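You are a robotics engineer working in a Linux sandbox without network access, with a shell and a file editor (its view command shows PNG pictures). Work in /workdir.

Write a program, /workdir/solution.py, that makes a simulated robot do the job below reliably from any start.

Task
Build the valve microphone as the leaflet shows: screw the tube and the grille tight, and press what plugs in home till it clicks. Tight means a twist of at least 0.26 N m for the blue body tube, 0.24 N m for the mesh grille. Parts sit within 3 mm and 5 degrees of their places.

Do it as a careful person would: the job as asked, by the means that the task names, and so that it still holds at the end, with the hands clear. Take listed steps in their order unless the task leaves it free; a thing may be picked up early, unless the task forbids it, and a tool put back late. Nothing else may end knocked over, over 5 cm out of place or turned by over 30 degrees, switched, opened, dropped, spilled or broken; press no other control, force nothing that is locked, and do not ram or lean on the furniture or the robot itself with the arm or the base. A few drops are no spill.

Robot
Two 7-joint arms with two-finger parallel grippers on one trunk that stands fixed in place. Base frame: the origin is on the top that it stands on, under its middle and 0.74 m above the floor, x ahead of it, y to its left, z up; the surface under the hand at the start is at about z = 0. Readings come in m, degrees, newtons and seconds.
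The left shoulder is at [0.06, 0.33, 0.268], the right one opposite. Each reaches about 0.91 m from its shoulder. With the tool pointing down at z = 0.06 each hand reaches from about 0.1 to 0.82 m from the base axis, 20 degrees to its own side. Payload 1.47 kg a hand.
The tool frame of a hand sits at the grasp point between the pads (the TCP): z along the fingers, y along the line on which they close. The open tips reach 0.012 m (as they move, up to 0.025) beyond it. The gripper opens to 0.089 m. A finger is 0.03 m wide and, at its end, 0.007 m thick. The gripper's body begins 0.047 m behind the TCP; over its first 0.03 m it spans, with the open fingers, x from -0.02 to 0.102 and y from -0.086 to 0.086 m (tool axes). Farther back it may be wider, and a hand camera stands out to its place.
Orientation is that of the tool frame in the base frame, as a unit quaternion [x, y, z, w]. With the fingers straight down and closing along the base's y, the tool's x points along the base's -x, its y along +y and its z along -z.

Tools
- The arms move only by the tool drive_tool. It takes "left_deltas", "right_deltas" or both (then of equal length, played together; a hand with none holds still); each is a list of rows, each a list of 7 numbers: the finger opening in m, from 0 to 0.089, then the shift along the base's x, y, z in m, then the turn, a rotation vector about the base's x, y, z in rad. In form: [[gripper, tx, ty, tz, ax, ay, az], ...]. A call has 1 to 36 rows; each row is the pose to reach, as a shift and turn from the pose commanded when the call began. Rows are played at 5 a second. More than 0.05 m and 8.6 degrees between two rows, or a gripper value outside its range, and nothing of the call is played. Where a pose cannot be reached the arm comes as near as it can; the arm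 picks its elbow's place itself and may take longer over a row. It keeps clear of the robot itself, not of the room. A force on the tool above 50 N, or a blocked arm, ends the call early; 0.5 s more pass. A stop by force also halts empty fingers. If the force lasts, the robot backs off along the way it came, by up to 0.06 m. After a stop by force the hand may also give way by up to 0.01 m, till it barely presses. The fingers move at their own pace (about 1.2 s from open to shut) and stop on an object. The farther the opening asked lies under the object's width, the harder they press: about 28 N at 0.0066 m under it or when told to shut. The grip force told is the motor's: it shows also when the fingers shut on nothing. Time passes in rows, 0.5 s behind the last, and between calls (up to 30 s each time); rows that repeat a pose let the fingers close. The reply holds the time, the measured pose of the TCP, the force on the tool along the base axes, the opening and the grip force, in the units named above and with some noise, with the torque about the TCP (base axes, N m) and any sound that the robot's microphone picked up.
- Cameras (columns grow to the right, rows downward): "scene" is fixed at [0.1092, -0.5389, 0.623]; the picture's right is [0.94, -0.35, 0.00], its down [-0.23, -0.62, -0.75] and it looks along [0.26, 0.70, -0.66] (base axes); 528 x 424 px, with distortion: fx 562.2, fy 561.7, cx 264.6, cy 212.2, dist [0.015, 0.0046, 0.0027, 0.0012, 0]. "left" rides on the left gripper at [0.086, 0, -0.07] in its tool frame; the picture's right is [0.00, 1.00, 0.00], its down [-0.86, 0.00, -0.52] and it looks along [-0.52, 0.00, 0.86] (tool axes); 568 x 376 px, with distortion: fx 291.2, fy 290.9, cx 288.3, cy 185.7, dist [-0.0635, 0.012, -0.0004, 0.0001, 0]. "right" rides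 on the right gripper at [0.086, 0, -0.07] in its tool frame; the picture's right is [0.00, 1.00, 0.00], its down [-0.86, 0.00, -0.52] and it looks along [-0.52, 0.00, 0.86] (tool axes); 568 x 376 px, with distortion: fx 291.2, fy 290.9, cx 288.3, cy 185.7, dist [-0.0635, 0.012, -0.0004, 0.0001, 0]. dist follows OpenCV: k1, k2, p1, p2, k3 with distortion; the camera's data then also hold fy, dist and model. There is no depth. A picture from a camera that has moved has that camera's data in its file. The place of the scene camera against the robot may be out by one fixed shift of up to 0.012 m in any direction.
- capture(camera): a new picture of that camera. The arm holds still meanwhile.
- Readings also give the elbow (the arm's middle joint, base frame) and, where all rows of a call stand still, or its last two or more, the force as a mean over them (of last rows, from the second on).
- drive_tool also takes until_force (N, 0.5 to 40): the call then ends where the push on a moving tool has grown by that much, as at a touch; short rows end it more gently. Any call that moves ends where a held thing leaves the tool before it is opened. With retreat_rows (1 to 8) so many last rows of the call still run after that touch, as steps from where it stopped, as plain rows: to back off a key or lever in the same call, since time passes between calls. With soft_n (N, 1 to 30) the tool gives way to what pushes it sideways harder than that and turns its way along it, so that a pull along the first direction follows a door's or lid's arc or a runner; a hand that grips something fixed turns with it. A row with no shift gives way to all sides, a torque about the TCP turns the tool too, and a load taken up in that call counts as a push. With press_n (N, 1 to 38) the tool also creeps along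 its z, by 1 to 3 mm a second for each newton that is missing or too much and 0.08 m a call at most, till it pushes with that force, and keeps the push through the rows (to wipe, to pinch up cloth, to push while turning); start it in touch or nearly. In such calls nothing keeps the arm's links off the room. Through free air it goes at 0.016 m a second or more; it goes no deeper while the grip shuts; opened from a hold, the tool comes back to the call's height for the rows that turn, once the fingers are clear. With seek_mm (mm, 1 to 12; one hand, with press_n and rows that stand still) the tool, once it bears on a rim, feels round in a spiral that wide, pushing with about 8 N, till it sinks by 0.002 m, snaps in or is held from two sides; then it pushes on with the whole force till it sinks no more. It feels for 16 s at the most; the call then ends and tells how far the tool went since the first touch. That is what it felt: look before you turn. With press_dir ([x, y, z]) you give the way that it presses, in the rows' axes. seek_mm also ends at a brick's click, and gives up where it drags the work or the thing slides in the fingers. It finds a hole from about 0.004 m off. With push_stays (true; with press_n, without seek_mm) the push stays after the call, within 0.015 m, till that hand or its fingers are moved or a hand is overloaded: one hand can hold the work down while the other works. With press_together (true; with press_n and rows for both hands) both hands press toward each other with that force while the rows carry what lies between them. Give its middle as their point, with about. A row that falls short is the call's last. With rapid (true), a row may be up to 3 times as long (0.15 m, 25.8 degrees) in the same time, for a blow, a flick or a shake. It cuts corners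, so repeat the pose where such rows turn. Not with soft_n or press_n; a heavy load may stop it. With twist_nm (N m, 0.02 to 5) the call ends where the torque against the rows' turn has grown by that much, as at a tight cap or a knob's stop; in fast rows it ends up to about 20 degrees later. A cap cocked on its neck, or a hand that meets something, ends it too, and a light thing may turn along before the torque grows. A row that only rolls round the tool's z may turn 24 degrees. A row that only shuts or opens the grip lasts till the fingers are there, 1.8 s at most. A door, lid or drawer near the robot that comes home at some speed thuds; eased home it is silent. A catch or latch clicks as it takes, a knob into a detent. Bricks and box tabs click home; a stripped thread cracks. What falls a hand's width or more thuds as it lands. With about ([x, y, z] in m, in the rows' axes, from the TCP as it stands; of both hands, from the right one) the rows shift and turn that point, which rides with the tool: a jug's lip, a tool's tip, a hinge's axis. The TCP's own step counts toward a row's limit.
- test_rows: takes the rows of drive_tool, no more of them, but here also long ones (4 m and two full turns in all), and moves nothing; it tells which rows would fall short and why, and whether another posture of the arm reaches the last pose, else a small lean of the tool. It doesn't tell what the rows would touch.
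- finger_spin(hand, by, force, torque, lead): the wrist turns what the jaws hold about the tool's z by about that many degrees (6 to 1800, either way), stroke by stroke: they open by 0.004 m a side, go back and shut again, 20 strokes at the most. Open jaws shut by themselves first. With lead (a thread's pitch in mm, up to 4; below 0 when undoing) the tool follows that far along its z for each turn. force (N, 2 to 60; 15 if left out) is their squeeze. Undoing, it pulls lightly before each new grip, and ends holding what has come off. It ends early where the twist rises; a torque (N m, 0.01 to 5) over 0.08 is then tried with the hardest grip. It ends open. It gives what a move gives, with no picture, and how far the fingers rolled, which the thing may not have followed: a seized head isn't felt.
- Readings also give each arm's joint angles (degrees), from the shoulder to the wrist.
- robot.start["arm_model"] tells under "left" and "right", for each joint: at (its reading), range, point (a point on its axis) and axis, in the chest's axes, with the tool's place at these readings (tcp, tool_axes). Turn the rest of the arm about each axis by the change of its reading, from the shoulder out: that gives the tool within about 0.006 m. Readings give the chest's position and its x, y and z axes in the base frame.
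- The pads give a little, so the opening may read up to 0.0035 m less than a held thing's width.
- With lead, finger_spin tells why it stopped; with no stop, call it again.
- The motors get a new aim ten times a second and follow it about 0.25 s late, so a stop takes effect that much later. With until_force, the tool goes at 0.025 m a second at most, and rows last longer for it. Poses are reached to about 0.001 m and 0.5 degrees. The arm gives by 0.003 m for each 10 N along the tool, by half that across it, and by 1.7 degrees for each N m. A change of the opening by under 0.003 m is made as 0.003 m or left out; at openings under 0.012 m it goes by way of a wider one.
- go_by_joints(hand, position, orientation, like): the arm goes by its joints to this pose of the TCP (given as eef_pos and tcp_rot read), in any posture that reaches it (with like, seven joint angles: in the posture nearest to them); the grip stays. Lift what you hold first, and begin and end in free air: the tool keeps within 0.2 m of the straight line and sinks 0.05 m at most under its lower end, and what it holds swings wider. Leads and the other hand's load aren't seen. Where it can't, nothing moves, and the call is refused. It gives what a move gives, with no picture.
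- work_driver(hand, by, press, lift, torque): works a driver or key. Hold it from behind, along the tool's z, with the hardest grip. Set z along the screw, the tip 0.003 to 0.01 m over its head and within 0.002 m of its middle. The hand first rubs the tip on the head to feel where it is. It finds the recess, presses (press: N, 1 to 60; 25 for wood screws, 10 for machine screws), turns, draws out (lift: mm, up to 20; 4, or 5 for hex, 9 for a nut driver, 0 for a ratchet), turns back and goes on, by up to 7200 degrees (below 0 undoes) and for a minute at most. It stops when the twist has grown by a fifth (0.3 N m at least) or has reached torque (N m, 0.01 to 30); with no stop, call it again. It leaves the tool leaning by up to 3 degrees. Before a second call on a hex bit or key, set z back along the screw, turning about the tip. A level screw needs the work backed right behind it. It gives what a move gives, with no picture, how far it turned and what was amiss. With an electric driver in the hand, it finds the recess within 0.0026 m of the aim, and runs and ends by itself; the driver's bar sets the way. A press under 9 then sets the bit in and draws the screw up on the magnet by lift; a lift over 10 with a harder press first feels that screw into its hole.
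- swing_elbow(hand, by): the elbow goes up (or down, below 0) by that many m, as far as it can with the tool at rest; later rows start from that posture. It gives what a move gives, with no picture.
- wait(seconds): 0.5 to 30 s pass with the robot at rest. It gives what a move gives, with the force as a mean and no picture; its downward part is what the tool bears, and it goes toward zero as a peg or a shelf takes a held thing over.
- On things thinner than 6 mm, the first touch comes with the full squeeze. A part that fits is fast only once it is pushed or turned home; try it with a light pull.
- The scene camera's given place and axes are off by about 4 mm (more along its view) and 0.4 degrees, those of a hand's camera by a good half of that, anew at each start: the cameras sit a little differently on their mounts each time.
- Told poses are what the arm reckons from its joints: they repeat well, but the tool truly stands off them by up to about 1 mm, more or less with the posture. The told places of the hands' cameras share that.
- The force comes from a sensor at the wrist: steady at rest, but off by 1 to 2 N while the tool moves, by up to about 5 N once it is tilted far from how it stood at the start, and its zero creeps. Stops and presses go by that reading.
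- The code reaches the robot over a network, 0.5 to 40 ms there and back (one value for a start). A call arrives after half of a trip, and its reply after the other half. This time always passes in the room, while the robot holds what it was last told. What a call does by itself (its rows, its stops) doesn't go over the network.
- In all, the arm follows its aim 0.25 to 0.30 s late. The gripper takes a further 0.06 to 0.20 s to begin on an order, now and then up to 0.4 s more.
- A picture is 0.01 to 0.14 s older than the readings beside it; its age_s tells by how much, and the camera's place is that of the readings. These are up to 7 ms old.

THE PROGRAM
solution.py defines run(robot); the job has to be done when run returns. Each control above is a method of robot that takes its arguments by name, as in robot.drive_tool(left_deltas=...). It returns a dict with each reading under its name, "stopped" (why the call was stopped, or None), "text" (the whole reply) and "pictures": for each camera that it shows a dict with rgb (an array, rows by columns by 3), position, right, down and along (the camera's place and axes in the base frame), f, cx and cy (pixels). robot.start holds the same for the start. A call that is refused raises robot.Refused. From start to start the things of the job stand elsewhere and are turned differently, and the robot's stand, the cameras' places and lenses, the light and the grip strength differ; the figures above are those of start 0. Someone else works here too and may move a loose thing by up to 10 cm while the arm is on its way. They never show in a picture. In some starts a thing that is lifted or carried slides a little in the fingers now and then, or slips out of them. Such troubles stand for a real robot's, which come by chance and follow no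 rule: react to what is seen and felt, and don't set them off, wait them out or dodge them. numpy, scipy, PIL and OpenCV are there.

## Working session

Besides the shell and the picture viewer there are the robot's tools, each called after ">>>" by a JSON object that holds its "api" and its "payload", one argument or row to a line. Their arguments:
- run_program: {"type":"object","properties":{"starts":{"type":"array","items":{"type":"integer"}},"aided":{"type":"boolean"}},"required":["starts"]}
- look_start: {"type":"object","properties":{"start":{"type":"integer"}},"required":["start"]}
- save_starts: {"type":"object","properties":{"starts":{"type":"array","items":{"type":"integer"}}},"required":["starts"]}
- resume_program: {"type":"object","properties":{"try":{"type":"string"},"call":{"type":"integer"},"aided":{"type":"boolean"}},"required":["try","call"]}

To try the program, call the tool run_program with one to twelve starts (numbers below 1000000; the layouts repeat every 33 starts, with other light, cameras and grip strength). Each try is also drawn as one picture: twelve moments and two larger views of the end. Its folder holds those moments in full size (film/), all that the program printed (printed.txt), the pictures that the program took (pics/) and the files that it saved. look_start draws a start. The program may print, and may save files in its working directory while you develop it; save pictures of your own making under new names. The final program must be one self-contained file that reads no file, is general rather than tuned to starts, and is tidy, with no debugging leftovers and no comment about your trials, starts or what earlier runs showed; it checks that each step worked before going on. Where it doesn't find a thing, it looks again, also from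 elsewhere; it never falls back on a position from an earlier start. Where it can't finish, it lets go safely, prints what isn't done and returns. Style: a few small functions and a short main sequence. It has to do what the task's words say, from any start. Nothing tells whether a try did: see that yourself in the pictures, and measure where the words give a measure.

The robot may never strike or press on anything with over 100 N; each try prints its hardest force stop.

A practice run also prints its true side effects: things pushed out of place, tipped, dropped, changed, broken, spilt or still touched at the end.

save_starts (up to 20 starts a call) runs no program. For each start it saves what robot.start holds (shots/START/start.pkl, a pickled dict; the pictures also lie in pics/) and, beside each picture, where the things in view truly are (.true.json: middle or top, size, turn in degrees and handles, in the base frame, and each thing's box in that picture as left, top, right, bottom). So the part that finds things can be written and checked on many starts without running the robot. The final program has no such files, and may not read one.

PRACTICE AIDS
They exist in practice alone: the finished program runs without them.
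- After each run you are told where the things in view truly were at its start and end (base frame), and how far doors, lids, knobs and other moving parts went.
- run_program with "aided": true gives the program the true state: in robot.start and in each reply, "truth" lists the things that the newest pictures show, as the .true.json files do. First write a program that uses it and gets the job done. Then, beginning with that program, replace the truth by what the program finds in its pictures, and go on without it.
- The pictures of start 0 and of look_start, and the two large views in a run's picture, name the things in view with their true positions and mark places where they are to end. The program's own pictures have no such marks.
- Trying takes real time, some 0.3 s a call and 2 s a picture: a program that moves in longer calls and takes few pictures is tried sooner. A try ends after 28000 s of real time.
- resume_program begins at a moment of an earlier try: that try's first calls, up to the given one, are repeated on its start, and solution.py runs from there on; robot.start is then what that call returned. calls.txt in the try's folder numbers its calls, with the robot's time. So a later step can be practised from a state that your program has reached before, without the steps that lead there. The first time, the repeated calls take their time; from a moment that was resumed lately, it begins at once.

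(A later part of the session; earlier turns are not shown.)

```bash
cd /workdir; cat src/50_robot.py src/55_grips.py
```

```text
# ---------------------------------------------------------------- the robot

OPEN, SHUT = 0.089, 0.0
NEVER, RISKY = 100, 14  # costs of a pose: out of reach, and likely to touch something
STIFFNESS = np.array([1500, 1500, 1000, 1000, 1000, 800, 800])  # of the joints, in N m for each radian
PAD_GIVE = 0.00008  # m for each newton


class Trouble(Exception):
    """A step did not work."""


class Arm:
    """The kinematics of one arm, for many postures at once. Angles are in radians."""

    def __init__(self, model, chest):
        self.at, self.limits = np.radians(model["at"]), np.radians(model["range"]).T
        self.limits[0, 1] = np.radians(-55)  # the upper arm isn't to lean far back into unseen room
        self.limits[1, 3], self.limits[0, 5] = np.radians([174, -62])  # nor the hand to fold close to the arm
        self.refused = np.zeros((0, 7))
        self.axes, self.points = unit(np.array(model["axis"])), np.array(model["point"]) + chest
        self.tool = frame(np.array(model["tcp"]) + chest, model["tool_axes"][2], model["tool_axes"][0])

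    def chain(self, joints):
        """The tool's pose, and a point on each joint's axis with that axis."""
        steps = np.tile(EYE, (len(joints), 7, 1, 1))
        turns = Rotation.from_rotvec(((joints - self.at)[..., None] * self.axes).reshape(-1, 3))
        steps[..., :3, :3] = turns.as_matrix().reshape(-1, 7, 3, 3)
        steps[..., :3, 3] = self.points - (steps[..., :3, :3] @ self.points[..., None])[..., 0]
        for k in range(1, 7):
            steps[:, k] = steps[:, k - 1] @ steps[:, k]
        axes = (steps[..., :3, :3] @ self.axes[..., None])[..., 0]
        return steps[:, 6] @ self.tool, apply(steps, self.points[:, None])[:, :, 0], axes

    def balls(self, joints):
        """The middles of balls of 48 mm radius that make up the arm from the elbow to the gripper."""
        tool, points, axes = self.chain(joints)
        forearm = points[:, 5, None] - np.array([(0, -0.01), (0, 0.05), (0.06, 0.055), (0.12, 0.035), (0.18, 0), (0.25, 0), (0.32, 0)]) @ axes[:, 4:6]
        wrist = tool[:, None, :3, 3] - np.c_[[0.17, 0.215, 0.26]] * tool[:, None, :3, 2]
        return np.concatenate([points[:, 2:4], forearm, wrist], axis=1)

    def give(self, joints, force):
        """The shift and turn by which the tool gives way to this force on it."""
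        tool, points, axes = (x[0] for x in self.chain(joints[None]))
        J = np.c_[np.cross(axes, tool[:3, 3] - points), axes].T
        return J @ (force @ J[:3] / STIFFNESS) + np.r_[force, 0, 0, 0] * PAD_GIVE

    def limbs(self, joints):
        points = self.chain(joints[None])[1][0]
        return [rod("black", width, -60, norm(b - a) / MM + more, axes=frame(a, b - a, [0.5, 0.6, 0.7]))
                for a, b, width, more in zip(points[[1, 3, 4]], points[[3, 4, 6]], (190, 150, 130), (60, 60, 0))]

    def solve(self, targets, like=None):
        """Joint angles for each target, near `like` or else in the easiest posture, and a cost for the strain."""
        if like is not None:
            return self._descend(targets, np.broadcast_to(like, (len(targets), 7)), False)
        wrist = targets[:, :3, 3] - 0.15 * targets[:, :3, 2] - self.points[0]
        seeds = np.radians([[0, 10, 0, 120, 0, 50, 0], [-22, 5, 26, 150, 158, -25, 0], [22, 5, -26, 150, -158, -25, 0]])
        joints, targets = np.repeat(seeds, len(targets), axis=0), np.tile(targets, (len(seeds), 1, 1))
        joints[:, 0] += np.tile(np.arctan2(wrist[:, 1], wrist[:, 0]) * self.axes[0, 2], len(seeds))
        tool, _, axes = self.chain(joints)
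        joints[:, 6] = (steps_to(tool, targets)[:, 3:] * axes[:, 6]).sum(1)
        joints, strain = self._descend(targets, joints, True)
        best = strain.reshape(len(seeds), -1).argmin(0) * len(wrist) + np.arange(len(wrist))
        return joints[best], strain[best]

    def shunned(self, joints):
        """From 0 to 1: how near each posture is to one that the robot refused."""
        return np.exp(-np.square((joints[..., None, :6] - self.refused[:, :6]) / 0.25).sum(-1)).max(-1, initial=0)

    def _descend(self, targets, joints, afresh):
        low, high = self.limits + np.radians([[3], [-3]])
        for k in range(40):
            tool, points, axes = self.chain(joints)
            miss = steps_to(tool, targets) * [1, 1, 1, 0.3, 0.3, 0.3]
            J = np.concatenate([np.cross(axes, tool[:, None, :3, 3] - points), 0.3 * axes], axis=2).transpose(0, 2, 1)
            bound = np.arange(7) < (6 if afresh and k < 12 else 7)
            crowding = (np.maximum(joints - high + 0.2, 0) - np.maximum(low + 0.2 - joints, 0)) * bound
            wish = -(crowding + joints * [0, 0, 0.2, 0, 0.03, 0, 0] * afresh) * (k < 32)
            lack = miss[..., None] - J @ wish[..., None]
            step = wish + (J.transpose(0, 2, 1) @ np.linalg.solve(J @ J.transpose(0, 2, 1) + 2e-4 * np.eye(6), lack))[..., 0]
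            joints = joints + step / np.maximum(1, np.abs(step).max(1, keepdims=True) / 0.4)
            joints = np.where(bound, np.clip(joints, low, high), (joints + np.pi) % (2 * np.pi) - np.pi)
        strain = 40 * (crowding ** 2).sum(1) + 0.3 * joints[:, 2] ** 2 + 0.25 * joints[:, 4] ** 2 + 15 * self.shunned(joints)
        return joints, np.where(norm(miss, axis=1) < 0.0007, strain, NEVER)


def steps_to(poses, targets):
    turns = Rotation.from_matrix(targets[:, :3, :3] @ poses[:, :3, :3].transpose(0, 2, 1))
    return np.c_[targets[:, :3, 3] - poses[:, :3, 3], turns.as_rotvec()]


class Hand:
    """One arm with its gripper and camera: what it last read, what it holds, and its plain moves."""

    def __init__(self, robot, side):
        self.robot, self.side, self.sign = robot, side, 1 if side == "left" else -1
        self.arm = Arm(robot.start["arm_model"][side], np.array(robot.start["chest position"]))
        self.cast, self.mount = colour_cast(robot.start["pictures"][side]), EYE
        self.grip, self.load, self.held, self.width, self.other = OPEN, None, EYE, 0.0, None
        self.rest, self.clicked = np.zeros(3), False
        self.read(robot.start)

    def read(self, reply):
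        self.pose = shift(*reply[self.side + "_eef_pos"])
        self.pose[:3, :3] = Rotation.from_quat(reply[self.side + "_tcp_rot"]).as_matrix()
        self.joints = np.radians(reply[self.side + "_joint angles"])
        self.opening = reply[self.side + "_opening"]
        self.force = np.array(reply.get(self.side + "_mean force", reply[self.side + "_force"]))

    def call(self, control, **arguments):
        reply = getattr(self.robot, control)(**arguments)
        self.read(reply)
        self.other.read(reply)
        self.clicked |= "snap" in reply["text"]
        for hand in (self, self.other):
            if hand.load and (hand.opening < hand.width - 0.005 or hand is self and "left the tool" in reply["text"]):
                name, hand.load = hand.load, None
                raise Trouble(f"the {name} slipped from the fingers")
        return reply

    def play(self, steps, **options):
        rows = [[float(self.grip)] + [float(x) for x in step] for step in steps]
        return self.call("drive_tool", **{self.side + "_deltas": rows}, **options)

    def move(self, target, pace=0.025, rest=1, **options):
        """Goes straight to the target with so many metres a row. Tells whether nothing stopped it."""
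        while True:
            step = step_between(self.pose, target)
            count = int(max(norm(step[:3]) / pace, norm(step[3:]) / 0.12)) + 1
            shares = np.minimum(np.arange(1, count + rest + 1) / count, 1)[:36]
            reply = self.play(shares[:, None] * step, **options)
            if reply["stopped"] or shares[-1] == 1 or norm(step_between(self.pose, target)) > norm(step) - 0.005:
                return not reply["stopped"]

    def glide(self, target, force=8):
        """Goes straight to the target, but no farther than a touch."""
        if not self.move(target, 0.01, until_force=force):
            raise Trouble(f"the {self.side} hand met something on its way")

    def move_exactly(self, target, pace=0.025):
        self.move(target, pace, rest=2)
        for _ in range(3):
            miss = step_between(self.pose, target)
            if norm(miss[:3]) > 0.0003 or norm(miss[3:]) > 0.006:
                self.play([0.6 * miss] * 2)

    def tare(self):
        self.call("wait", seconds=1)
        self.rest, self.clicked = self.force, False

    def push(self):
        """How hard the tool bears down."""
        return (self.force - self.rest)[2]

    def bear(self, push):
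        """Moves the arm's aim so that the tool, staying where it is, comes nearer to pushing straight down that hard."""
        step = self.arm.give(self.joints, self.force - self.rest - push * UP)
        self.play([step / 2, step, step, step])

    def ease(self, push=0.0):
        for _ in range(5):
            if norm(self.force - self.rest - push * UP) > 1.2:
                self.bear(push)

        if abs(opening - self.grip) > 0.0005:
            self.grip = np.clip(opening, SHUT, OPEN)
            self.play(np.zeros((3, 6)))

    def reach(self, target, grasp):
        """Feels its way to a grasp; after a touch it leaves room for the fingers to close."""
        if not self.move(target, 0.002, until_force=5):
            growth = finger_tip(grasp.width) - finger_tip(self.opening)
            self.move(self.pose @ shift(z=-0.001 - max(growth, 0)), 0.002)

    def grasp(self, name, held, width):
        """Closes on a part of this width that lies at `held` in the tool's frame."""
        self.set_grip(width + 0.002 if name == "rubber ring" else SHUT)
        if not -0.004 < self.opening - width < 0.003:
            raise Trouble(f"the fingers did not close on the {name} as they should")
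        self.load, self.held, self.width = name, held, self.opening

    def loosened(self, gap):
        """The opening that leaves this gap between each finger and the load."""
        return self.opening + 2 * gap * (-1 if self.load == "rubber ring" else 1)

    def release(self, gap):
        opening, self.load = self.loosened(gap), None
        self.set_grip(opening)

    def swing(self, joints):
        """Goes by the joints to this posture. Tells whether the robot took the order."""
        pose = self.arm.chain(joints[None])[0][0]
        try:
            reply = self.call("go_by_joints", hand=self.side, position=pose[:3, 3].tolist(), like=np.degrees(joints).tolist(),
                              orientation=Rotation.from_matrix(pose[:3, :3]).as_quat().tolist())
        except self.robot.Refused:
            self.arm.refused = np.r_[self.arm.refused, joints[None]]
            return False
        if reply["stopped"]:
            raise Trouble(f"the {self.side} arm was stopped on its way")
        return True

    def look(self):
        self.call("wait", seconds=0.5)
        picture = self.robot.capture(camera=self.side)["pictures"][self.side]
        return View(picture, self.pose @ CAMERA @ self.mount, placed(fingers(self.opening), self.pose), self.cast)

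    def calibrate(self, views):
        """Finds how the camera truly sits on the hand from the finger tips in these views, and corrects the views."""
        tips = [(v, v.fingers[:2], lambda x, v=v: inv(v.pose @ nudge(EYE, x)), v.fingers[2:]) for v in views]
        offset = nudge(EYE, align(tips, spans((2, 2, 4, 0, 0, 0.25)), (14, 6, 3, 2))[0])
        self.mount = self.mount @ offset
        for view in views:
            view.pose = view.pose @ offset
            view.blind = view.covered(view.fingers)

    def carried(self):
        return placed(SHAPES.get(self.load, []), self.pose @ self.held)

    def shapes(self):
        return placed(gripper(self.opening), self.pose) + self.carried()

    def body(self):
        return self.shapes() + self.arm.limbs(self.joints)


# ---------------------------------------------------------------- grips

DOWN = turn("y", 180)
ROUND = tuple(range(0, 360, 15))
THREADED = ("tube", "grille")
Grasp = namedtuple("Grasp", "pose width gap cost kind")

# How a part is held for fitting: width, rolls round its axis, and heights on it of the finger tips, best first.
TOP_GRIPS = {
    "transformer": [(13.9, ROUND, (17, 18.5, 20, 21.5))],
    "capacitor": [(10.5, ROUND, (30.5, 32, 34))],
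    "valve": [(16, ROUND, (30, 33, 36))],
    "circuit board": [(11.6, (90, 270), (73, 76))],
    "rubber ring": [(22, ROUND, (0.5, 2))],
    "tube": [(51.8, ROUND, (52, 58, 64))],
    "brass ring": [(56.4, ROUND, (0.5, 2, 3.5))],
    "capsule": [(32, (0, 180), (17, 20, 22))],
    "grille": [(53, ROUND, (22, 28, 34))],
    "post": [(13.9, (0, 180), (102, 110)), (7.8, (90, 270), (102, 110))],
    "pop screen": [(7, (90, 270), (82, 88))],
}
# How a lying part is taken across: width, rolls, heights on it up to which the fingers reach, and how far they pass its axis.
SIDE_GRIPS = {
    "transformer": [(13.9, ROUND, (15.5, 14, 17), (6, 4.5, 3))],
    "capacitor": [(10.5, ROUND, (27, 22, 17), (4.5, 3.5, 2.5))],
    "valve": [(16, ROUND, (27, 22, 32), (7, 5, 3.5))],
    "tube": [(51.8, ROUND, (46, 38, 54, 30), (14, 9, 5))],
    "grille": [(54, ROUND, (18, 24, 12), (14, 9, 5))],
}
# How a flat part is taken by the corners of slanted fingers, which serves both where it lies and for fitting it:
# width, the height on it at which it is best held, and the height that the fingers stay above as far aside as given last.
FLAT_GRIPS = {"circuit board": (22, 84, 77.5, 2.5), "capsule": (32, 25, 4, 30), "post": (13.9, 110, 85, 30), "pop screen": (81, 64.5, 40, 30)}


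def grasp(width, gap, cost, roll, pitch, height, across=0.0, depth=0.0):
    """A grasp in a part's frame: the point of its axis at this height lies so far across the pads and behind their tips."""
    at_pads = shift(across * MM, 0, finger_tip(width * MM) - depth * MM)
    return Grasp(turn("z", roll) @ shift(z=height * MM) @ turn("y", pitch) @ DOWN @ inv(at_pads),
                 width * MM, gap * MM, cost, (width, pitch))


@cache
def top_grasps(name):
    """Grasps for fitting a part, the upright ones cheapest."""
    pitches, gaps = {0: 0, -14: 1.5, 14: 1.5, -28: 4, 28: 4}, (6, 3.5)
    if name in THREADED:
        pitches = {0: 0}
    elif name == "rubber ring":  # it would squash between the fingers, so they spread inside it
        pitches, gaps = {0: 0}, (-5,)
    return [grasp(width, gap, 0.4 * k + 0.3 * j + 0.1 * (gaps[0] - gap) + cost, roll, pitch, tip, -15 * np.sign(pitch) * ("ring" in name))
            for k, (width, rolls, tips) in enumerate(TOP_GRIPS[name])
            for (j, tip), roll, (pitch, cost), gap in product(enumerate(tips), rolls, pitches.items(), gaps)
            ] + (slanted_grasps(*FLAT_GRIPS[name]) if name in FLAT_GRIPS else [])


def slanted_grasps(width, middle, lowest, aside):
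    options = []
    for pitch, side, roll, past, gap in product(range(30, 136, 15), (-1, 1), (0, 180), (5, 4, 3, 2), (6, 3.5)):
        cosine, sine = np.cos(np.radians(pitch)), np.sin(np.radians(pitch))
        cost = 2 + abs(pitch - 50) / 30 + 0.6 * (5 - past) + 0.1 * (6 - gap)
        if pitch <= 90:
            corner, along = max(middle, lowest + sine * min((past + aside) / cosine, 30)), min(past / cosine, 15)
            options.append(grasp(width, gap, cost, roll, side * pitch, corner - along * sine, side * (15 - along), past - along * cosine))
        else:
            options.append(grasp(width, gap, cost, roll, side * pitch, middle + past * cosine / sine, -side * 15, past / sine))
    return options


@cache
def side_grasps(name):
    options = []
    for width, rolls, edges, depths in SIDE_GRIPS[name]:
        for (j, edge), (k, depth), roll, side, lean, gap in product(enumerate(edges), enumerate(depths), rolls, (-1, 1),
                                                                    (0, -12, 12, -24, 24), (6, 3.5)):
            slant = np.tan(np.radians(lean))
            edge -= max(slant * depth, -slant * (width / 2 + 6))
            cost = 0.25 * j + 2 * (1 - depth / depths[0]) + abs(lean) / 12 + 0.15 * (6 - gap)
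            if (side, lean) != (1, -24):  # there the camera would be in the other hand's way
                options.append(grasp(width, gap, cost, roll, side * (90 + lean), edge, 15 * side, depth))
    return options


@cache
def foot_grasps(name):
    """Grasps for a part that stands on its head."""
    width = SIDE_GRIPS[name][0][0]
    return [grasp(width, 6, abs(pitch) / 25, roll, 180 + pitch, 17) for roll, pitch in product(ROUND, (0, -15, 15))]


@cache
def cloud(opening):
    """Points on the gripper, opened by so many mm, and the room that each should have."""
    shapes = gripper(min(opening * MM, OPEN))
    fineness = [(0.004, 0.003)] * 2 + [(0.008, 0.003)] * 2 + [(0.014, 0.008)] * 2 + [(0.021, 0.012)] * 6
    patches = [skin(shape, spacing) for shape, (spacing, _) in zip(shapes, fineness)]
    return np.concatenate(patches), np.repeat([margin for _, margin in fineness], [len(p) for p in patches])


def crowding(room, margin):
    """A cost for each row of clearances: nothing where all have their margin, 10 at a touch."""
    return 10 * np.square(np.maximum(1 - room / margin, 0)).reshape(len(room), -1).max(1)


def cheapest(cost, further):
    """The index with the least cost + further(indices), and that sum. The second part is only worked out where it may matter."""
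    best, least = None, NEVER
    order = np.argsort(cost)
    for chunk in np.array_split(order, len(order) // 80 + 1):
        if not len(chunk) or cost[chunk[0]] >= least:
            break
        total = cost[chunk] + further(chunk)
        if total.min() < least:
            best, least = chunk[total.argmin()], total.min()
    return best, least
```

```bash
cd /workdir; cat src/60_bench.py
```

```text
# ---------------------------------------------------------------- the work place

MAST = [bar("black", 240, 80, 0, 160), bar("black", 290, 110, 0, 900, at=(-80, 0))]
UNSEEN = [bar("black", 400, 500, 0, 480, at=(-260, y)) for y in (-700, 700)] + [bar("black", 3000, 3000, 0, 900, (1400, 1840))]
PARKED = np.radians([-55, 0, 0, 100, 0, 80, 0])


class Clutter:
    """Room kept over all that isn't bare table: the farther in from the table's visible wood, the higher."""

    CORNER, CELL = np.array([0.0, -0.9]), 0.01

    def __init__(self, views=(), shapes=()):
        cells = np.moveaxis(np.mgrid[:80, :180, :1], 0, -1)[:, :, 0] * self.CELL + np.r_[self.CORNER, 0]
        free = (cells[..., 0] < 0.17) | (not views)
        for view in views:
            column, row = np.moveaxis(np.clip(view.project(cells) + 0.5, 0, view.size - 1).astype(int), -1, 0)
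            wood = (np.abs(cv2.blur(view.colours, (5, 5)) - WOOD) < [0.12, 0.15, 1.0]).all(2)
            free |= (wood & ~view.blind)[row, column] & (norm(cells - view.pose[:3, 3] * [1, 1, 0], axis=2) < 0.3)
        if shapes:
            free |= Solid(shapes).distance(cells + [0, 0, 0.01]) < 0.02
        free = cv2.morphologyEx(np.uint8(free), cv2.MORPH_CLOSE, np.ones((5, 5)))
        free = cv2.morphologyEx(free, cv2.MORPH_OPEN, np.ones((5, 5)))
        self.depth = (cv2.distanceTransform(1 - free, cv2.DIST_L2, 5) - cv2.distanceTransform(free, cv2.DIST_L2, 5)) * self.CELL

    def distance(self, points):
        i, j = np.moveaxis(np.clip((points[..., :2] - self.CORNER) / self.CELL + 0.5, 0, [79, 179]).astype(int), -1, 0)
        depth = self.depth[i, j]
        return np.maximum(np.maximum(-depth, 0.55 * (points[..., 2] - 0.06 - 1.5 * depth)), points[..., 2] - 0.27)


class Bench:
    """The two hands and all that is known of the table."""

    def __init__(self, robot):
        self.hands = left, right = Hand(robot, "left"), Hand(robot, "right")
        left.other, right.other = right, left
        self.places, self.fitted, self.clutter = {}, {}, Clutter()

    def poses(self):
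        return self.places | {name: self.places["base"] @ T for name, T in self.fitted.items()}

    def next_part(self):
        return next((name for name in SEATS if name not in self.fitted), None)

    def built(self):
        """The shapes of the base and of all that is fitted to it, in the base's own frame."""
        return SHAPES["base"] + shapes_of(self.fitted)

    def shapes(self, but=()):
        return shapes_of(self.poses(), but)

    def room(self, hand, points, but=(), more=()):
        """How far each point of this hand or its arm is from the table, the things on it and the robot, as far as 0.1 m."""
        own, other = (h.arm.points[0, :2] / MM for h in (hand, hand.other))
        robot = [rod("white", 150, 0, 330, at=own), rod("white", 130, 0, 330, at=other), rod("white", 260, 170, 360, at=other)]
        low, high = points.reshape(-1, 3).min(0), points.reshape(-1, 3).max(0)
        near = [s for s in self.shapes(but) + robot + MAST + UNSEEN + list(more)
                if norm(s.pose[:3, 3] - np.clip(s.pose[:3, 3], low, high)) < norm(s.half) + 0.09]
        return np.minimum(np.minimum(points[..., 2].clip(max=0.1), self.clutter.distance(points)), Solid(near).distance(points))

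    def effort(self, hand, poses, opening, backs=(0,), but=(), more=(), way=None, spare=0.0):
        """A cost for each pose of the tool, reached from so far back along it: for lack of room and for a strained arm."""
        joints, cost = hand.arm.solve(poses)
        cost += crowding(self.room(hand, hand.arm.balls(joints), but, more) - 0.048, 0.035)
        ways = np.stack([backed(poses, back, way) for back in backs], axis=1)
        if backs[-1]:
            cost = np.maximum(cost, 0.7 * hand.arm.solve(ways[:, -1], joints)[1])
        millimetres = np.rint(np.broadcast_to(opening, len(poses)) / MM).astype(int)
        for size in np.unique(millimetres):
            chosen = (millimetres == size) & (cost < NEVER)
            if chosen.any():
                points, margin = cloud(size)
                cost[chosen] += crowding(self.room(hand, apply(ways[chosen], points) + [0, 0, 0.0025], but, more), margin + spare)
        return np.where(cost < RISKY, cost, NEVER)

    def travel(self, hand, target, back=0.0, way=None):
        """Brings the tool through free air to so far behind the target, in the posture that suits the target."""
        goal = backed(target, back, way)
        near, strain = hand.arm.solve(np.array([goal, target]), hand.joints)
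        short = np.abs(near[0] - hand.joints).max() < 0.6 and norm((goal - hand.pose)[:3, 3]) < 0.1
        room = self._clearance(hand, np.linspace(hand.joints, near[0], 8))
        if strain.max() < 8 and short and room.min() > min(room[0], room[-1], 0.003) - 0.002:
            hand.glide(goal)
        else:
            self.swing(hand, hand.arm.solve(goal[None], hand.arm.solve(target[None])[0])[0][0])
        if norm(step_between(hand.pose, goal) * [1, 1, 1, 0.1, 0.1, 0.1]) > 0.008:
            raise Trouble(f"the {hand.side} arm did not get where it should")

    def swing(self, hand, joints):
        """Takes the arm to this posture by the way that has most room, and by another where the robot refuses that."""
        for _ in range(4):
            if all(hand.swing(stop) for stop in self._route(hand, joints)):
                return
        raise Trouble(f"the {hand.side} arm found no way")

    def _route(self, hand, joints):
        """The postures along a short and roomy way, from a random search that begins with ways which rise, cross and sink."""
        ends = np.array([hand.joints, joints])
        raised = np.tile(hand.arm.chain(ends)[0], (7, 1, 1, 1))
        raised[..., 2, 3] = np.maximum(raised[..., 2, 3], np.c_[[0, 0.12, 0.17, 0.22, 0.27, 0.32, 0.38]])
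        corners = hand.arm.solve(raised.reshape(-1, 4, 4), np.tile(ends, (7, 1)))[0].reshape(7, 2, 7)
        young = np.stack([corners[:, 0] * 0 + ends[0], corners[:, 0], corners.mean(1), corners[:, 1], corners[:, 1] * 0 + ends[1]], axis=1)
        routes, costs = np.zeros((0, 5, 7)), np.zeros(0)
        for width in (0.35, 0.3, 0.2, 0.15, 0.1, 0):
            length, risk = self._weigh(hand, young)
            routes, costs = np.r_[routes, young], np.r_[costs, length + risk]
            if risk[(length + risk).argmin()] < 0.15 and (length + risk).min() == costs.min():
                break
            young = np.repeat(routes[np.argsort(costs)[:4]], 6, axis=0)
            noise = RANDOM.normal(size=(24, 3, 7)) * (RANDOM.random((24, 3, 1)) < 0.6) * (RANDOM.random((24, 1, 7)) < 0.5)
            young[:, 1:-1] = np.clip(young[:, 1:-1] + width * noise * [1, 0.6, 0, 0.8, 1, 1.5, 2], *hand.arm.limits * 0.97)
        route = routes[costs.argmin()]
        note("route", *[x[0] for x in self._weigh(hand, route[None])], len(costs))
        steps = np.abs(np.diff(route, axis=0)) / ([0.7] * 6 + [1.6])
        return [stop for a, b, step in zip(route, route[1:], steps.max(1)) if step > 0.02
                for stop in np.linspace(a, b, int(step) + 2)[1:]]

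    def _weigh(self, hand, routes):
        """For each route its length, and a cost for the stretches that pass close to something."""
        path = np.linspace(routes[:, :-1], routes[:, 1:], 15, axis=2).reshape(len(routes), 4, 15, 7)
        marks, middles = path[:, :, ::2], path[:, :, 1::2]
        tool = hand.arm.chain(marks.reshape(-1, 7))[0][:, :3, 3].reshape(len(routes), 4, 8, 3)
        lengths = norm(np.diff(tool, axis=2), axis=3) + 0.06 * norm(np.diff(marks, axis=2), axis=3)
        room = self._clearance(hand, middles.reshape(-1, 7)).reshape(lengths.shape)
        danger = 10 * np.maximum(1 - room / 0.04, 0) ** 2 + 30 * np.maximum(1 - room / 0.006, 0)
        return lengths.sum((1, 2)), ((danger + 100 * hand.arm.shunned(middles)) * lengths).sum((1, 2))

    def _clearance(self, hand, path):
        """For each posture, the room that the arm, its gripper and its load have."""
        points, more = cloud(round(hand.opening / MM))[0][::5], hand.other.body()
        if hand.load:
            points = np.r_[points, apply(hand.held, surface(hand.load)[0][::25])]
        return np.minimum(self.room(hand, apply(hand.arm.chain(path)[0], points), more=more).min(1),
                          self.room(hand, hand.arm.balls(path), more=more).min(1) - 0.048)

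    def park(self, hand):
        if norm((hand.arm.chain(PARKED[None])[0][0] - hand.pose)[:3, 3]) > 0.03:
            self.swing(hand, PARKED)

    def survey(self, hand):
        """Pictures straight down on this hand's half of the table."""
        views = []
        self.park(hand.other)
        for y in (0.48, 0.29, 0.1):
            self.travel(hand, frame([0.31, hand.sign * y, 0.36], [0, 0, -1], [0, 1, 0]) @ inv(CAMERA))
            views.append(hand.look().without(hand.carried()))
        return views

    def rise(self, hand):
        """Lifts the hand straight up till it and its load are above all that stands near them."""
        own = np.concatenate([skin(s, 0.01) for s in hand.shapes()])
        things = np.concatenate([skin(s, 0.01) for s in self.shapes()] + [own * [1, 1, 0]])
        gap, nearest = KDTree(own[:, :2]).query(things[:, :2], 30, distance_upper_bound=0.02)
        height = (things[:, 2:] - np.r_[own[:, 2], 1][nearest]).max() + 0.015
        return height < 0 or hand.move(shift(z=min(height, 0.16)) @ hand.pose, 0.005, until_force=8)

    def vantage(self, hand, sights, wish, more=(), distances=(0.14, 0.18, 0.23), slopes=(25, 40, 55)):
        """Brings the camera to where it sees these points, from the direction that wish(directions) costs least."""
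        middle, more = sights.mean(0), hand.other.body() + list(more)
        cameras = np.array([shift(*middle) @ turn("z", bearing) @ turn("x", -90 - slope) @ shift(z=-distance) @ turn("z", roll) @ turn("x", aim)
                            for bearing, slope, distance, roll, aim in product(range(0, 360, 20), slopes, distances, (0, 90, 180, 270), (0, -18))])
        poses, rays = cameras @ inv(CAMERA), middle - cameras[:, :3, 3]
        screen = Solid([s for s in self.shapes() + more if s.paint != "glass"])

        def further(k):
            hidden = screen.hides(np.tile(sights, (len(k), 1)), np.repeat(cameras[k, :3, 3], len(sights), axis=0))
            return self.effort(hand, poses[k], hand.opening, (0, 0.03), more=more, spare=0.02) + 4 * hidden.reshape(len(k), -1).mean(1)

        best, cost = cheapest(10 * norm(rays, axis=1) + wish(unit(rays)) + 0.6 * poses[:, 2, 2], further)
        if best is None:
            raise Trouble(f"the {hand.side} camera finds no place to look from")
        note("vantage", hand.side, cost, cameras[best, :3, 3] - middle)
        self.travel(hand, poses[best])


def backed(poses, back, way=None):
    """Tool poses drawn back along their own z, or else along the given way."""
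    return poses @ shift(z=-back) if way is None else shift(*back * np.asarray(way)) @ poses
```

```bash
cd /workdir; cat src/70_taking.py
```

```text
# ---------------------------------------------------------------- taking parts

SURE = 0.33
IN_HAND = (1.5, 0.3, 1.5, 0.5, 4, 0.5)
BETWEEN_ARMS = (1.2, 1.2, 1.2, 0.3, 0.3, 0.3)


def note(*words):
    pass


def checkpoint(label):
    pass


def take_stock(bench):
    """Surveys the table and finds everything that rests on it."""
    views = []
    for hand in bench.hands[::-1]:
        seen = bench.survey(hand)
        if hand.mount is EYE:
            hand.calibrate(seen)
        views += seen
    for name in SHAPES:
        if name not in bench.fitted and name not in [hand.load for hand in bench.hands]:
            hints = [bench.places["base"] @ seat_of(name) @ shift(z=0.002)] if name == bench.next_part() else []
            T, merit = search(name, views, bench.places if name == "base" else bench.poses(), hints=hints)
            if name == "base":
                T, merit = turn_base(T, views, bench.built())
            bench.places[name] = T
            note("found", name, merit, T)
    bench.clutter = Clutter(views, bench.shapes())


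def is_round(name):
    return name not in FLAT_GRIPS


def fitting_costs(bench, hand, name):
    """For each kind of grasp, how hard it would be for this hand to bring the part to its place, at worst by a new hold."""
    grasps = list({(g.kind, *np.round(g.pose[:2, 1], 3)): g for g in top_grasps(name)[::-1]}.values())
    poses = shift(z=FALLS.get(name, 0)) @ bench.places["base"] @ seat_of(name) @ np.array([g.pose for g in grasps])
    cost = bench.effort(hand, poses, np.array([g.width + np.clip(2 * g.gap, -0.004, 0.007) for g in grasps]), (0, 0.02, 0.06), [name], way=UP)
    return {g.kind: min(RISKY, *(c for c, h in zip(cost, grasps) if h.kind == g.kind)) for g in grasps}


def choose_grasp(bench, name, hands, fitting):
    """The cheapest way to take a resting part: the hand, the grasp and the part's pose as that grasp counts it."""
    T = bench.places[name]
    if "ring" in name and way_of(T) == 2:
        T = T @ shift(z=0.0065) @ turn("x", 180)
    if name in SIDE_GRIPS and way_of(T) == 1:
        T = frame(T[:3, 3], T[:3, 2], UP)
    way = way_of(T) * (name in SIDE_GRIPS)
    grasps = (top_grasps, side_grasps, foot_grasps)[way](name)
    poses, openings = T @ np.array([g.pose for g in grasps]), np.array([g.width + 2 * g.gap for g in grasps])
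    cost = np.array([g.cost for g in grasps]) + 2 * (1 + poses[:, 2, 2]) + NEVER * (poses[:, 2, 2] > -0.4)
    choices = []
    for hand in hands:
        turning = 0.3 * norm(steps_to(hand.pose[None], poses)[:, 3:], axis=1) * (len(hands) == 1)
        onward = min(g.cost + fitting[hand.other][g.kind] for g in top_grasps(name)) if way else [fitting[hand][g.kind] for g in grasps]
        best, least = cheapest(cost + turning + onward, lambda k: bench.effort(hand, poses[k], openings[k], (0, 0.015, 0.04, 0.08), [name]))
        if best is not None:
            choices.append((least + norm(T[:3, 3] - hand.arm.points[0]), hand, grasps[best], T))
    if not choices:
        raise Trouble(f"no hand reaches the {name}")
    note("choices", name, *[(c[1].side, round(c[0], 2), round(c[2].cost, 2), c[2].kind) for c in choices])
    return min(choices, key=lambda choice: choice[0])[1:]


def fetch(bench, name):
    """Gives the hand that holds the part as it is needed for fitting, and the part's seat."""
    for _ in range(2):
        fitting = {hand: fitting_costs(bench, hand, name) for hand in bench.hands}
        note("fitting", *[(h.side, round(float(min(f.values())), 1)) for h, f in fitting.items()])
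        hand = next((hand for hand in bench.hands if hand.load), None) or pick(bench, name, fitting)
        if name in SIDE_GRIPS and hand.held[2, 2] > -0.6:
            hand = hand_over(bench, hand, fitting[hand.other])
        seat = choose_seat(bench, hand)
        if seat is not None:
            return hand, seat
        put_down(bench, hand)
    raise Trouble(f"no hand can bring the {name} to its place")


def put_down(bench, hand):
    """Sets what the hand holds down in the open, turned so that it is easy to take again, and lets go of it."""
    name = hand.load
    low = min([hand.pose[2, 3] - 0.03] + [skin(s, 0.005)[:, 2].min() for s in hand.carried()])
    spots = np.array([shift(x, y, 0.01 - low) @ turn("z", yaw) @ shift(*-hand.pose[:2, 3]) @ hand.pose
                      for x, y, yaw in product(np.arange(0.2, 0.42, 0.03), np.arange(-0.45, 0.5, 0.03), range(0, 360, 45))])
    room = Solid(shapes_of(bench.poses(), FLAT[:2])).distance(spots[:, :3, 3] * [1, 1, 0] + 0.02 * UP)
    retakes = [g for g in top_grasps(name) if abs(g.kind[1]) == 60 and g.cost < 2.4] if name in FLAT_GRIPS else []

    def efforts(k):
        again = [bench.effort(h, spots[k] @ hand.held @ g.pose, g.width + 0.012, (0, 0.04)) for h in bench.hands for g in retakes]
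        return bench.effort(hand, spots[k], hand.opening, (0.01, 0.05), way=UP) + np.min(again or [0], axis=0).clip(max=RISKY)

    bench.park(hand.other)
    best, _ = cheapest(crowding(room[:, None], 0.1), efforts)
    note("put down", name, _, spots[best][:3, 3])
    if best is not None:
        bench.travel(hand, spots[best], 0.05, UP)
    hand.move(shift(z=-hand.pose[2, 3]) @ hand.pose, 0.003, until_force=3)
    place = hand.pose @ hand.held
    hand.release(0.006)
    bench.rise(hand)
    if name:
        bench.places[name] = place


def look_for(bench, hand, name, approach):
    """Finds a part near where it was, from above and aside of the way that the hand will come. Gives the view."""
    middle = apply(bench.places[name], middle_of(SHAPES[name])[None])
    bench.park(hand.other)
    bench.vantage(hand, middle + 0.015 * UP, lambda ways: 4 * np.abs(ways @ approach - 0.8), distances=(0.2, 0.24), slopes=(50, 65, 80))
    view = hand.look()
    T, merit = search(name, [view], bench.poses(), middle[:, :2] + [[-0.12], [0.12]])
    note("looked for", name, merit, T)
    if merit < SURE:
        raise Trouble(f"the {name} is not where it was")
    bench.places[name] = T
    return view


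def close_in(bench, name, fitting):
    """Brings a hand close over a part, looking at it on the way. Gives what choose_grasp gives, or None if the part was moved."""
    hand, grasp, T = choose_grasp(bench, name, bench.hands, fitting)
    views = [look_for(bench, hand, name, (T @ grasp.pose @ CAMERA)[:3, 2])]
    hand, grasp, T = choose_grasp(bench, name, bench.hands, fitting)
    bench.park(hand.other)
    for back in (0.08, 0.03):
        bench.travel(hand, T @ grasp.pose, back)
        hand.set_grip(grasp.width + 2 * grasp.gap)
        views.append(hand.look())
        T, merit = settle(name, bench.places[name], views[-1:], bench.poses())
        if merit < SURE:
            note("moved", name, merit, T)
            hand.glide(hand.pose @ shift(z=back - 0.1))
            return None
        if norm((T - bench.places[name]) @ np.r_[middle_of(SHAPES[name]), 1]) > 0.006:
            views, bench.places[name] = views[-1:], T
        bench.places[name], both = settle(name, bench.places[name], views, bench.poses())
        note("seen", name, merit, both, len(views), bench.places[name], T)
        hand, grasp, T = choose_grasp(bench, name, [hand], fitting)
    return hand, grasp, T


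def pick(bench, name, fitting):
    """Takes a part from where it rests, and gives the hand that holds it."""
    choice = close_in(bench, name, fitting) or close_in(bench, name, fitting)
    if not choice:
        raise Trouble(f"the {name} is not where it was")
    hand, grasp, T = choice
    bench.travel(hand, T @ grasp.pose, 0.02)
    hand.set_grip(grasp.width + 2 * grasp.gap)
    hand.reach(T @ grasp.pose, grasp)
    hand.grasp(name, inv(hand.pose) @ T, grasp.width)
    del bench.places[name]
    hand.move(shift(z=0.03) @ hand.pose if way_of(T) == 0 else hand.pose @ shift(z=-0.03), 0.005, until_force=15)
    bench.rise(hand)
    feel_load(hand, [hand.look()])
    return hand


def feel_load(hand, views):
    """Finds how the part sits between the fingers."""
    T, found = refit(placed(SHAPES[hand.load], hand.held), hand.pose, views, IN_HAND, hand.shapes()[:8])
    note("in hand", hand.load, found, T @ hand.held, hand.pose @ hand.held, colour_match(hand.load, 0, (T @ hand.held)[None], views)[0])
    if found > 0.25:
        hand.held = inv(hand.pose) @ T @ hand.held
    if hand.load == "rubber ring" and colour_match(hand.load, 0, (hand.pose @ hand.held)[None], views)[0] < 0.15:
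        hand.load = None
        raise Trouble("the rubber ring is not on the fingers")


def hand_over(bench, giver, fitting):
    """Passes a part to the other hand, which takes it by its top end, and gives that hand."""
    taker, name = giver.other, giver.load
    part = giver.held = frame(giver.held[:3, 3], giver.held[:3, 2], UP if abs(giver.held[2, 2]) < 0.8 else EYE[0, :3])
    solid, grasps = Solid(gripper(giver.opening)), top_grasps(name)

    def closeness(grasp):
        points, margin = cloud(round((grasp.width + 2 * grasp.gap) / MM))
        room = solid.distance(apply(part @ grasp.pose, points))
        return crowding(room[None] + 0.001, margin)[0] + 1 - (part @ grasp.pose)[2, 0]

    grasp = grasps[cheapest(np.array([g.cost + fitting[g.kind] - 1 for g in grasps]), lambda k: [closeness(grasps[i]) for i in k])[0]]
    between = part @ grasp.pose
    pair = frame(between[:3, 3], UP - between[:3, 2], UP + between[:3, 2] + 0.01 * between[:3, 0])
    spots = np.array([shift(x, y, z) @ turn("z", bearing) @ frame([0, 0, 0], [0, -giver.sign, 0], -UP) @ turn("z", lean) @ inv(pair)
                      for x, y, z, bearing, lean in product((0.26, 0.32, 0.38), np.arange(-0.16, 0.25, 0.08), (0.09, 0.13, 0.17, 0.22),
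                                                            (-30, 0, 30), (0, -30, 30))])

    def efforts(k):
        return (bench.effort(giver, spots[k], giver.opening, (0, 0.03, 0.06), spare=0.025)
                + bench.effort(taker, spots[k] @ between, grasp.width + 2 * grasp.gap, (0, 0.03, 0.06, 0.1), spare=0.025)
                + crowding(bench.room(giver, apply(spots[k] @ part, surface(name)[0][::20])), 0.04))

    best, cost = cheapest(12 * spots[:, 2, 3] + 3 * np.abs(spots[:, 1, 3]), efforts)
    note("hand over", name, closeness(grasp), grasp.kind, cost, spots[best][:3, 3])
    bench.travel(giver, spots[best])
    taker.set_grip(grasp.width + 2 * grasp.gap)
    own, views = giver.look(), []
    feel_load(giver, [own])
    for back in (0.08, 0.025):
        bench.travel(taker, giver.pose @ giver.held @ grasp.pose, back)
        views.append(taker.look())
    T = sight_load(giver, own, views)
    bench.travel(taker, T @ grasp.pose, 0.015)
    taker.reach(T @ grasp.pose, grasp)
    taker.grasp(name, inv(taker.pose) @ T, grasp.width)
    giver.release(0.006)
    giver.glide(giver.pose @ shift(z=-0.06))
    feel_load(taker, [taker.look()])
    bench.park(giver)
    return taker


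def sight_load(holder, own, views):
    """Where the other arm has to expect the held part, from the holder's view and from the other arm's."""
    shapes, tips = placed(SHAPES[holder.load], holder.held), fingers(holder.opening)
    pivot = shift(*middle_of(shapes))

    def part(x):
        return nudge(pivot, x[:6]) @ inv(pivot)

    def tool(x):
        return nudge(holder.pose, x[6:])

    near = placed(tips, holder.pose)
    targets = [(own, shapes, lambda x: inv(own.pose) @ holder.pose @ part(x), own.fingers)]
    for v in views:
        targets.append((v, shapes, lambda x, v=v: inv(v.pose) @ tool(x) @ part(x), v.fingers + near))
        targets.append((v, tips[:2], lambda x, v=v: inv(v.pose) @ tool(x), v.fingers + near[2:] + placed(shapes, holder.pose)))
    x, found = align(targets, spans(IN_HAND, BETWEEN_ARMS))
    note("sight load", found, x[:3] / MM, np.degrees(x[3:6]), x[6:9] / MM)
    return tool(x) @ part(x) @ holder.held
```

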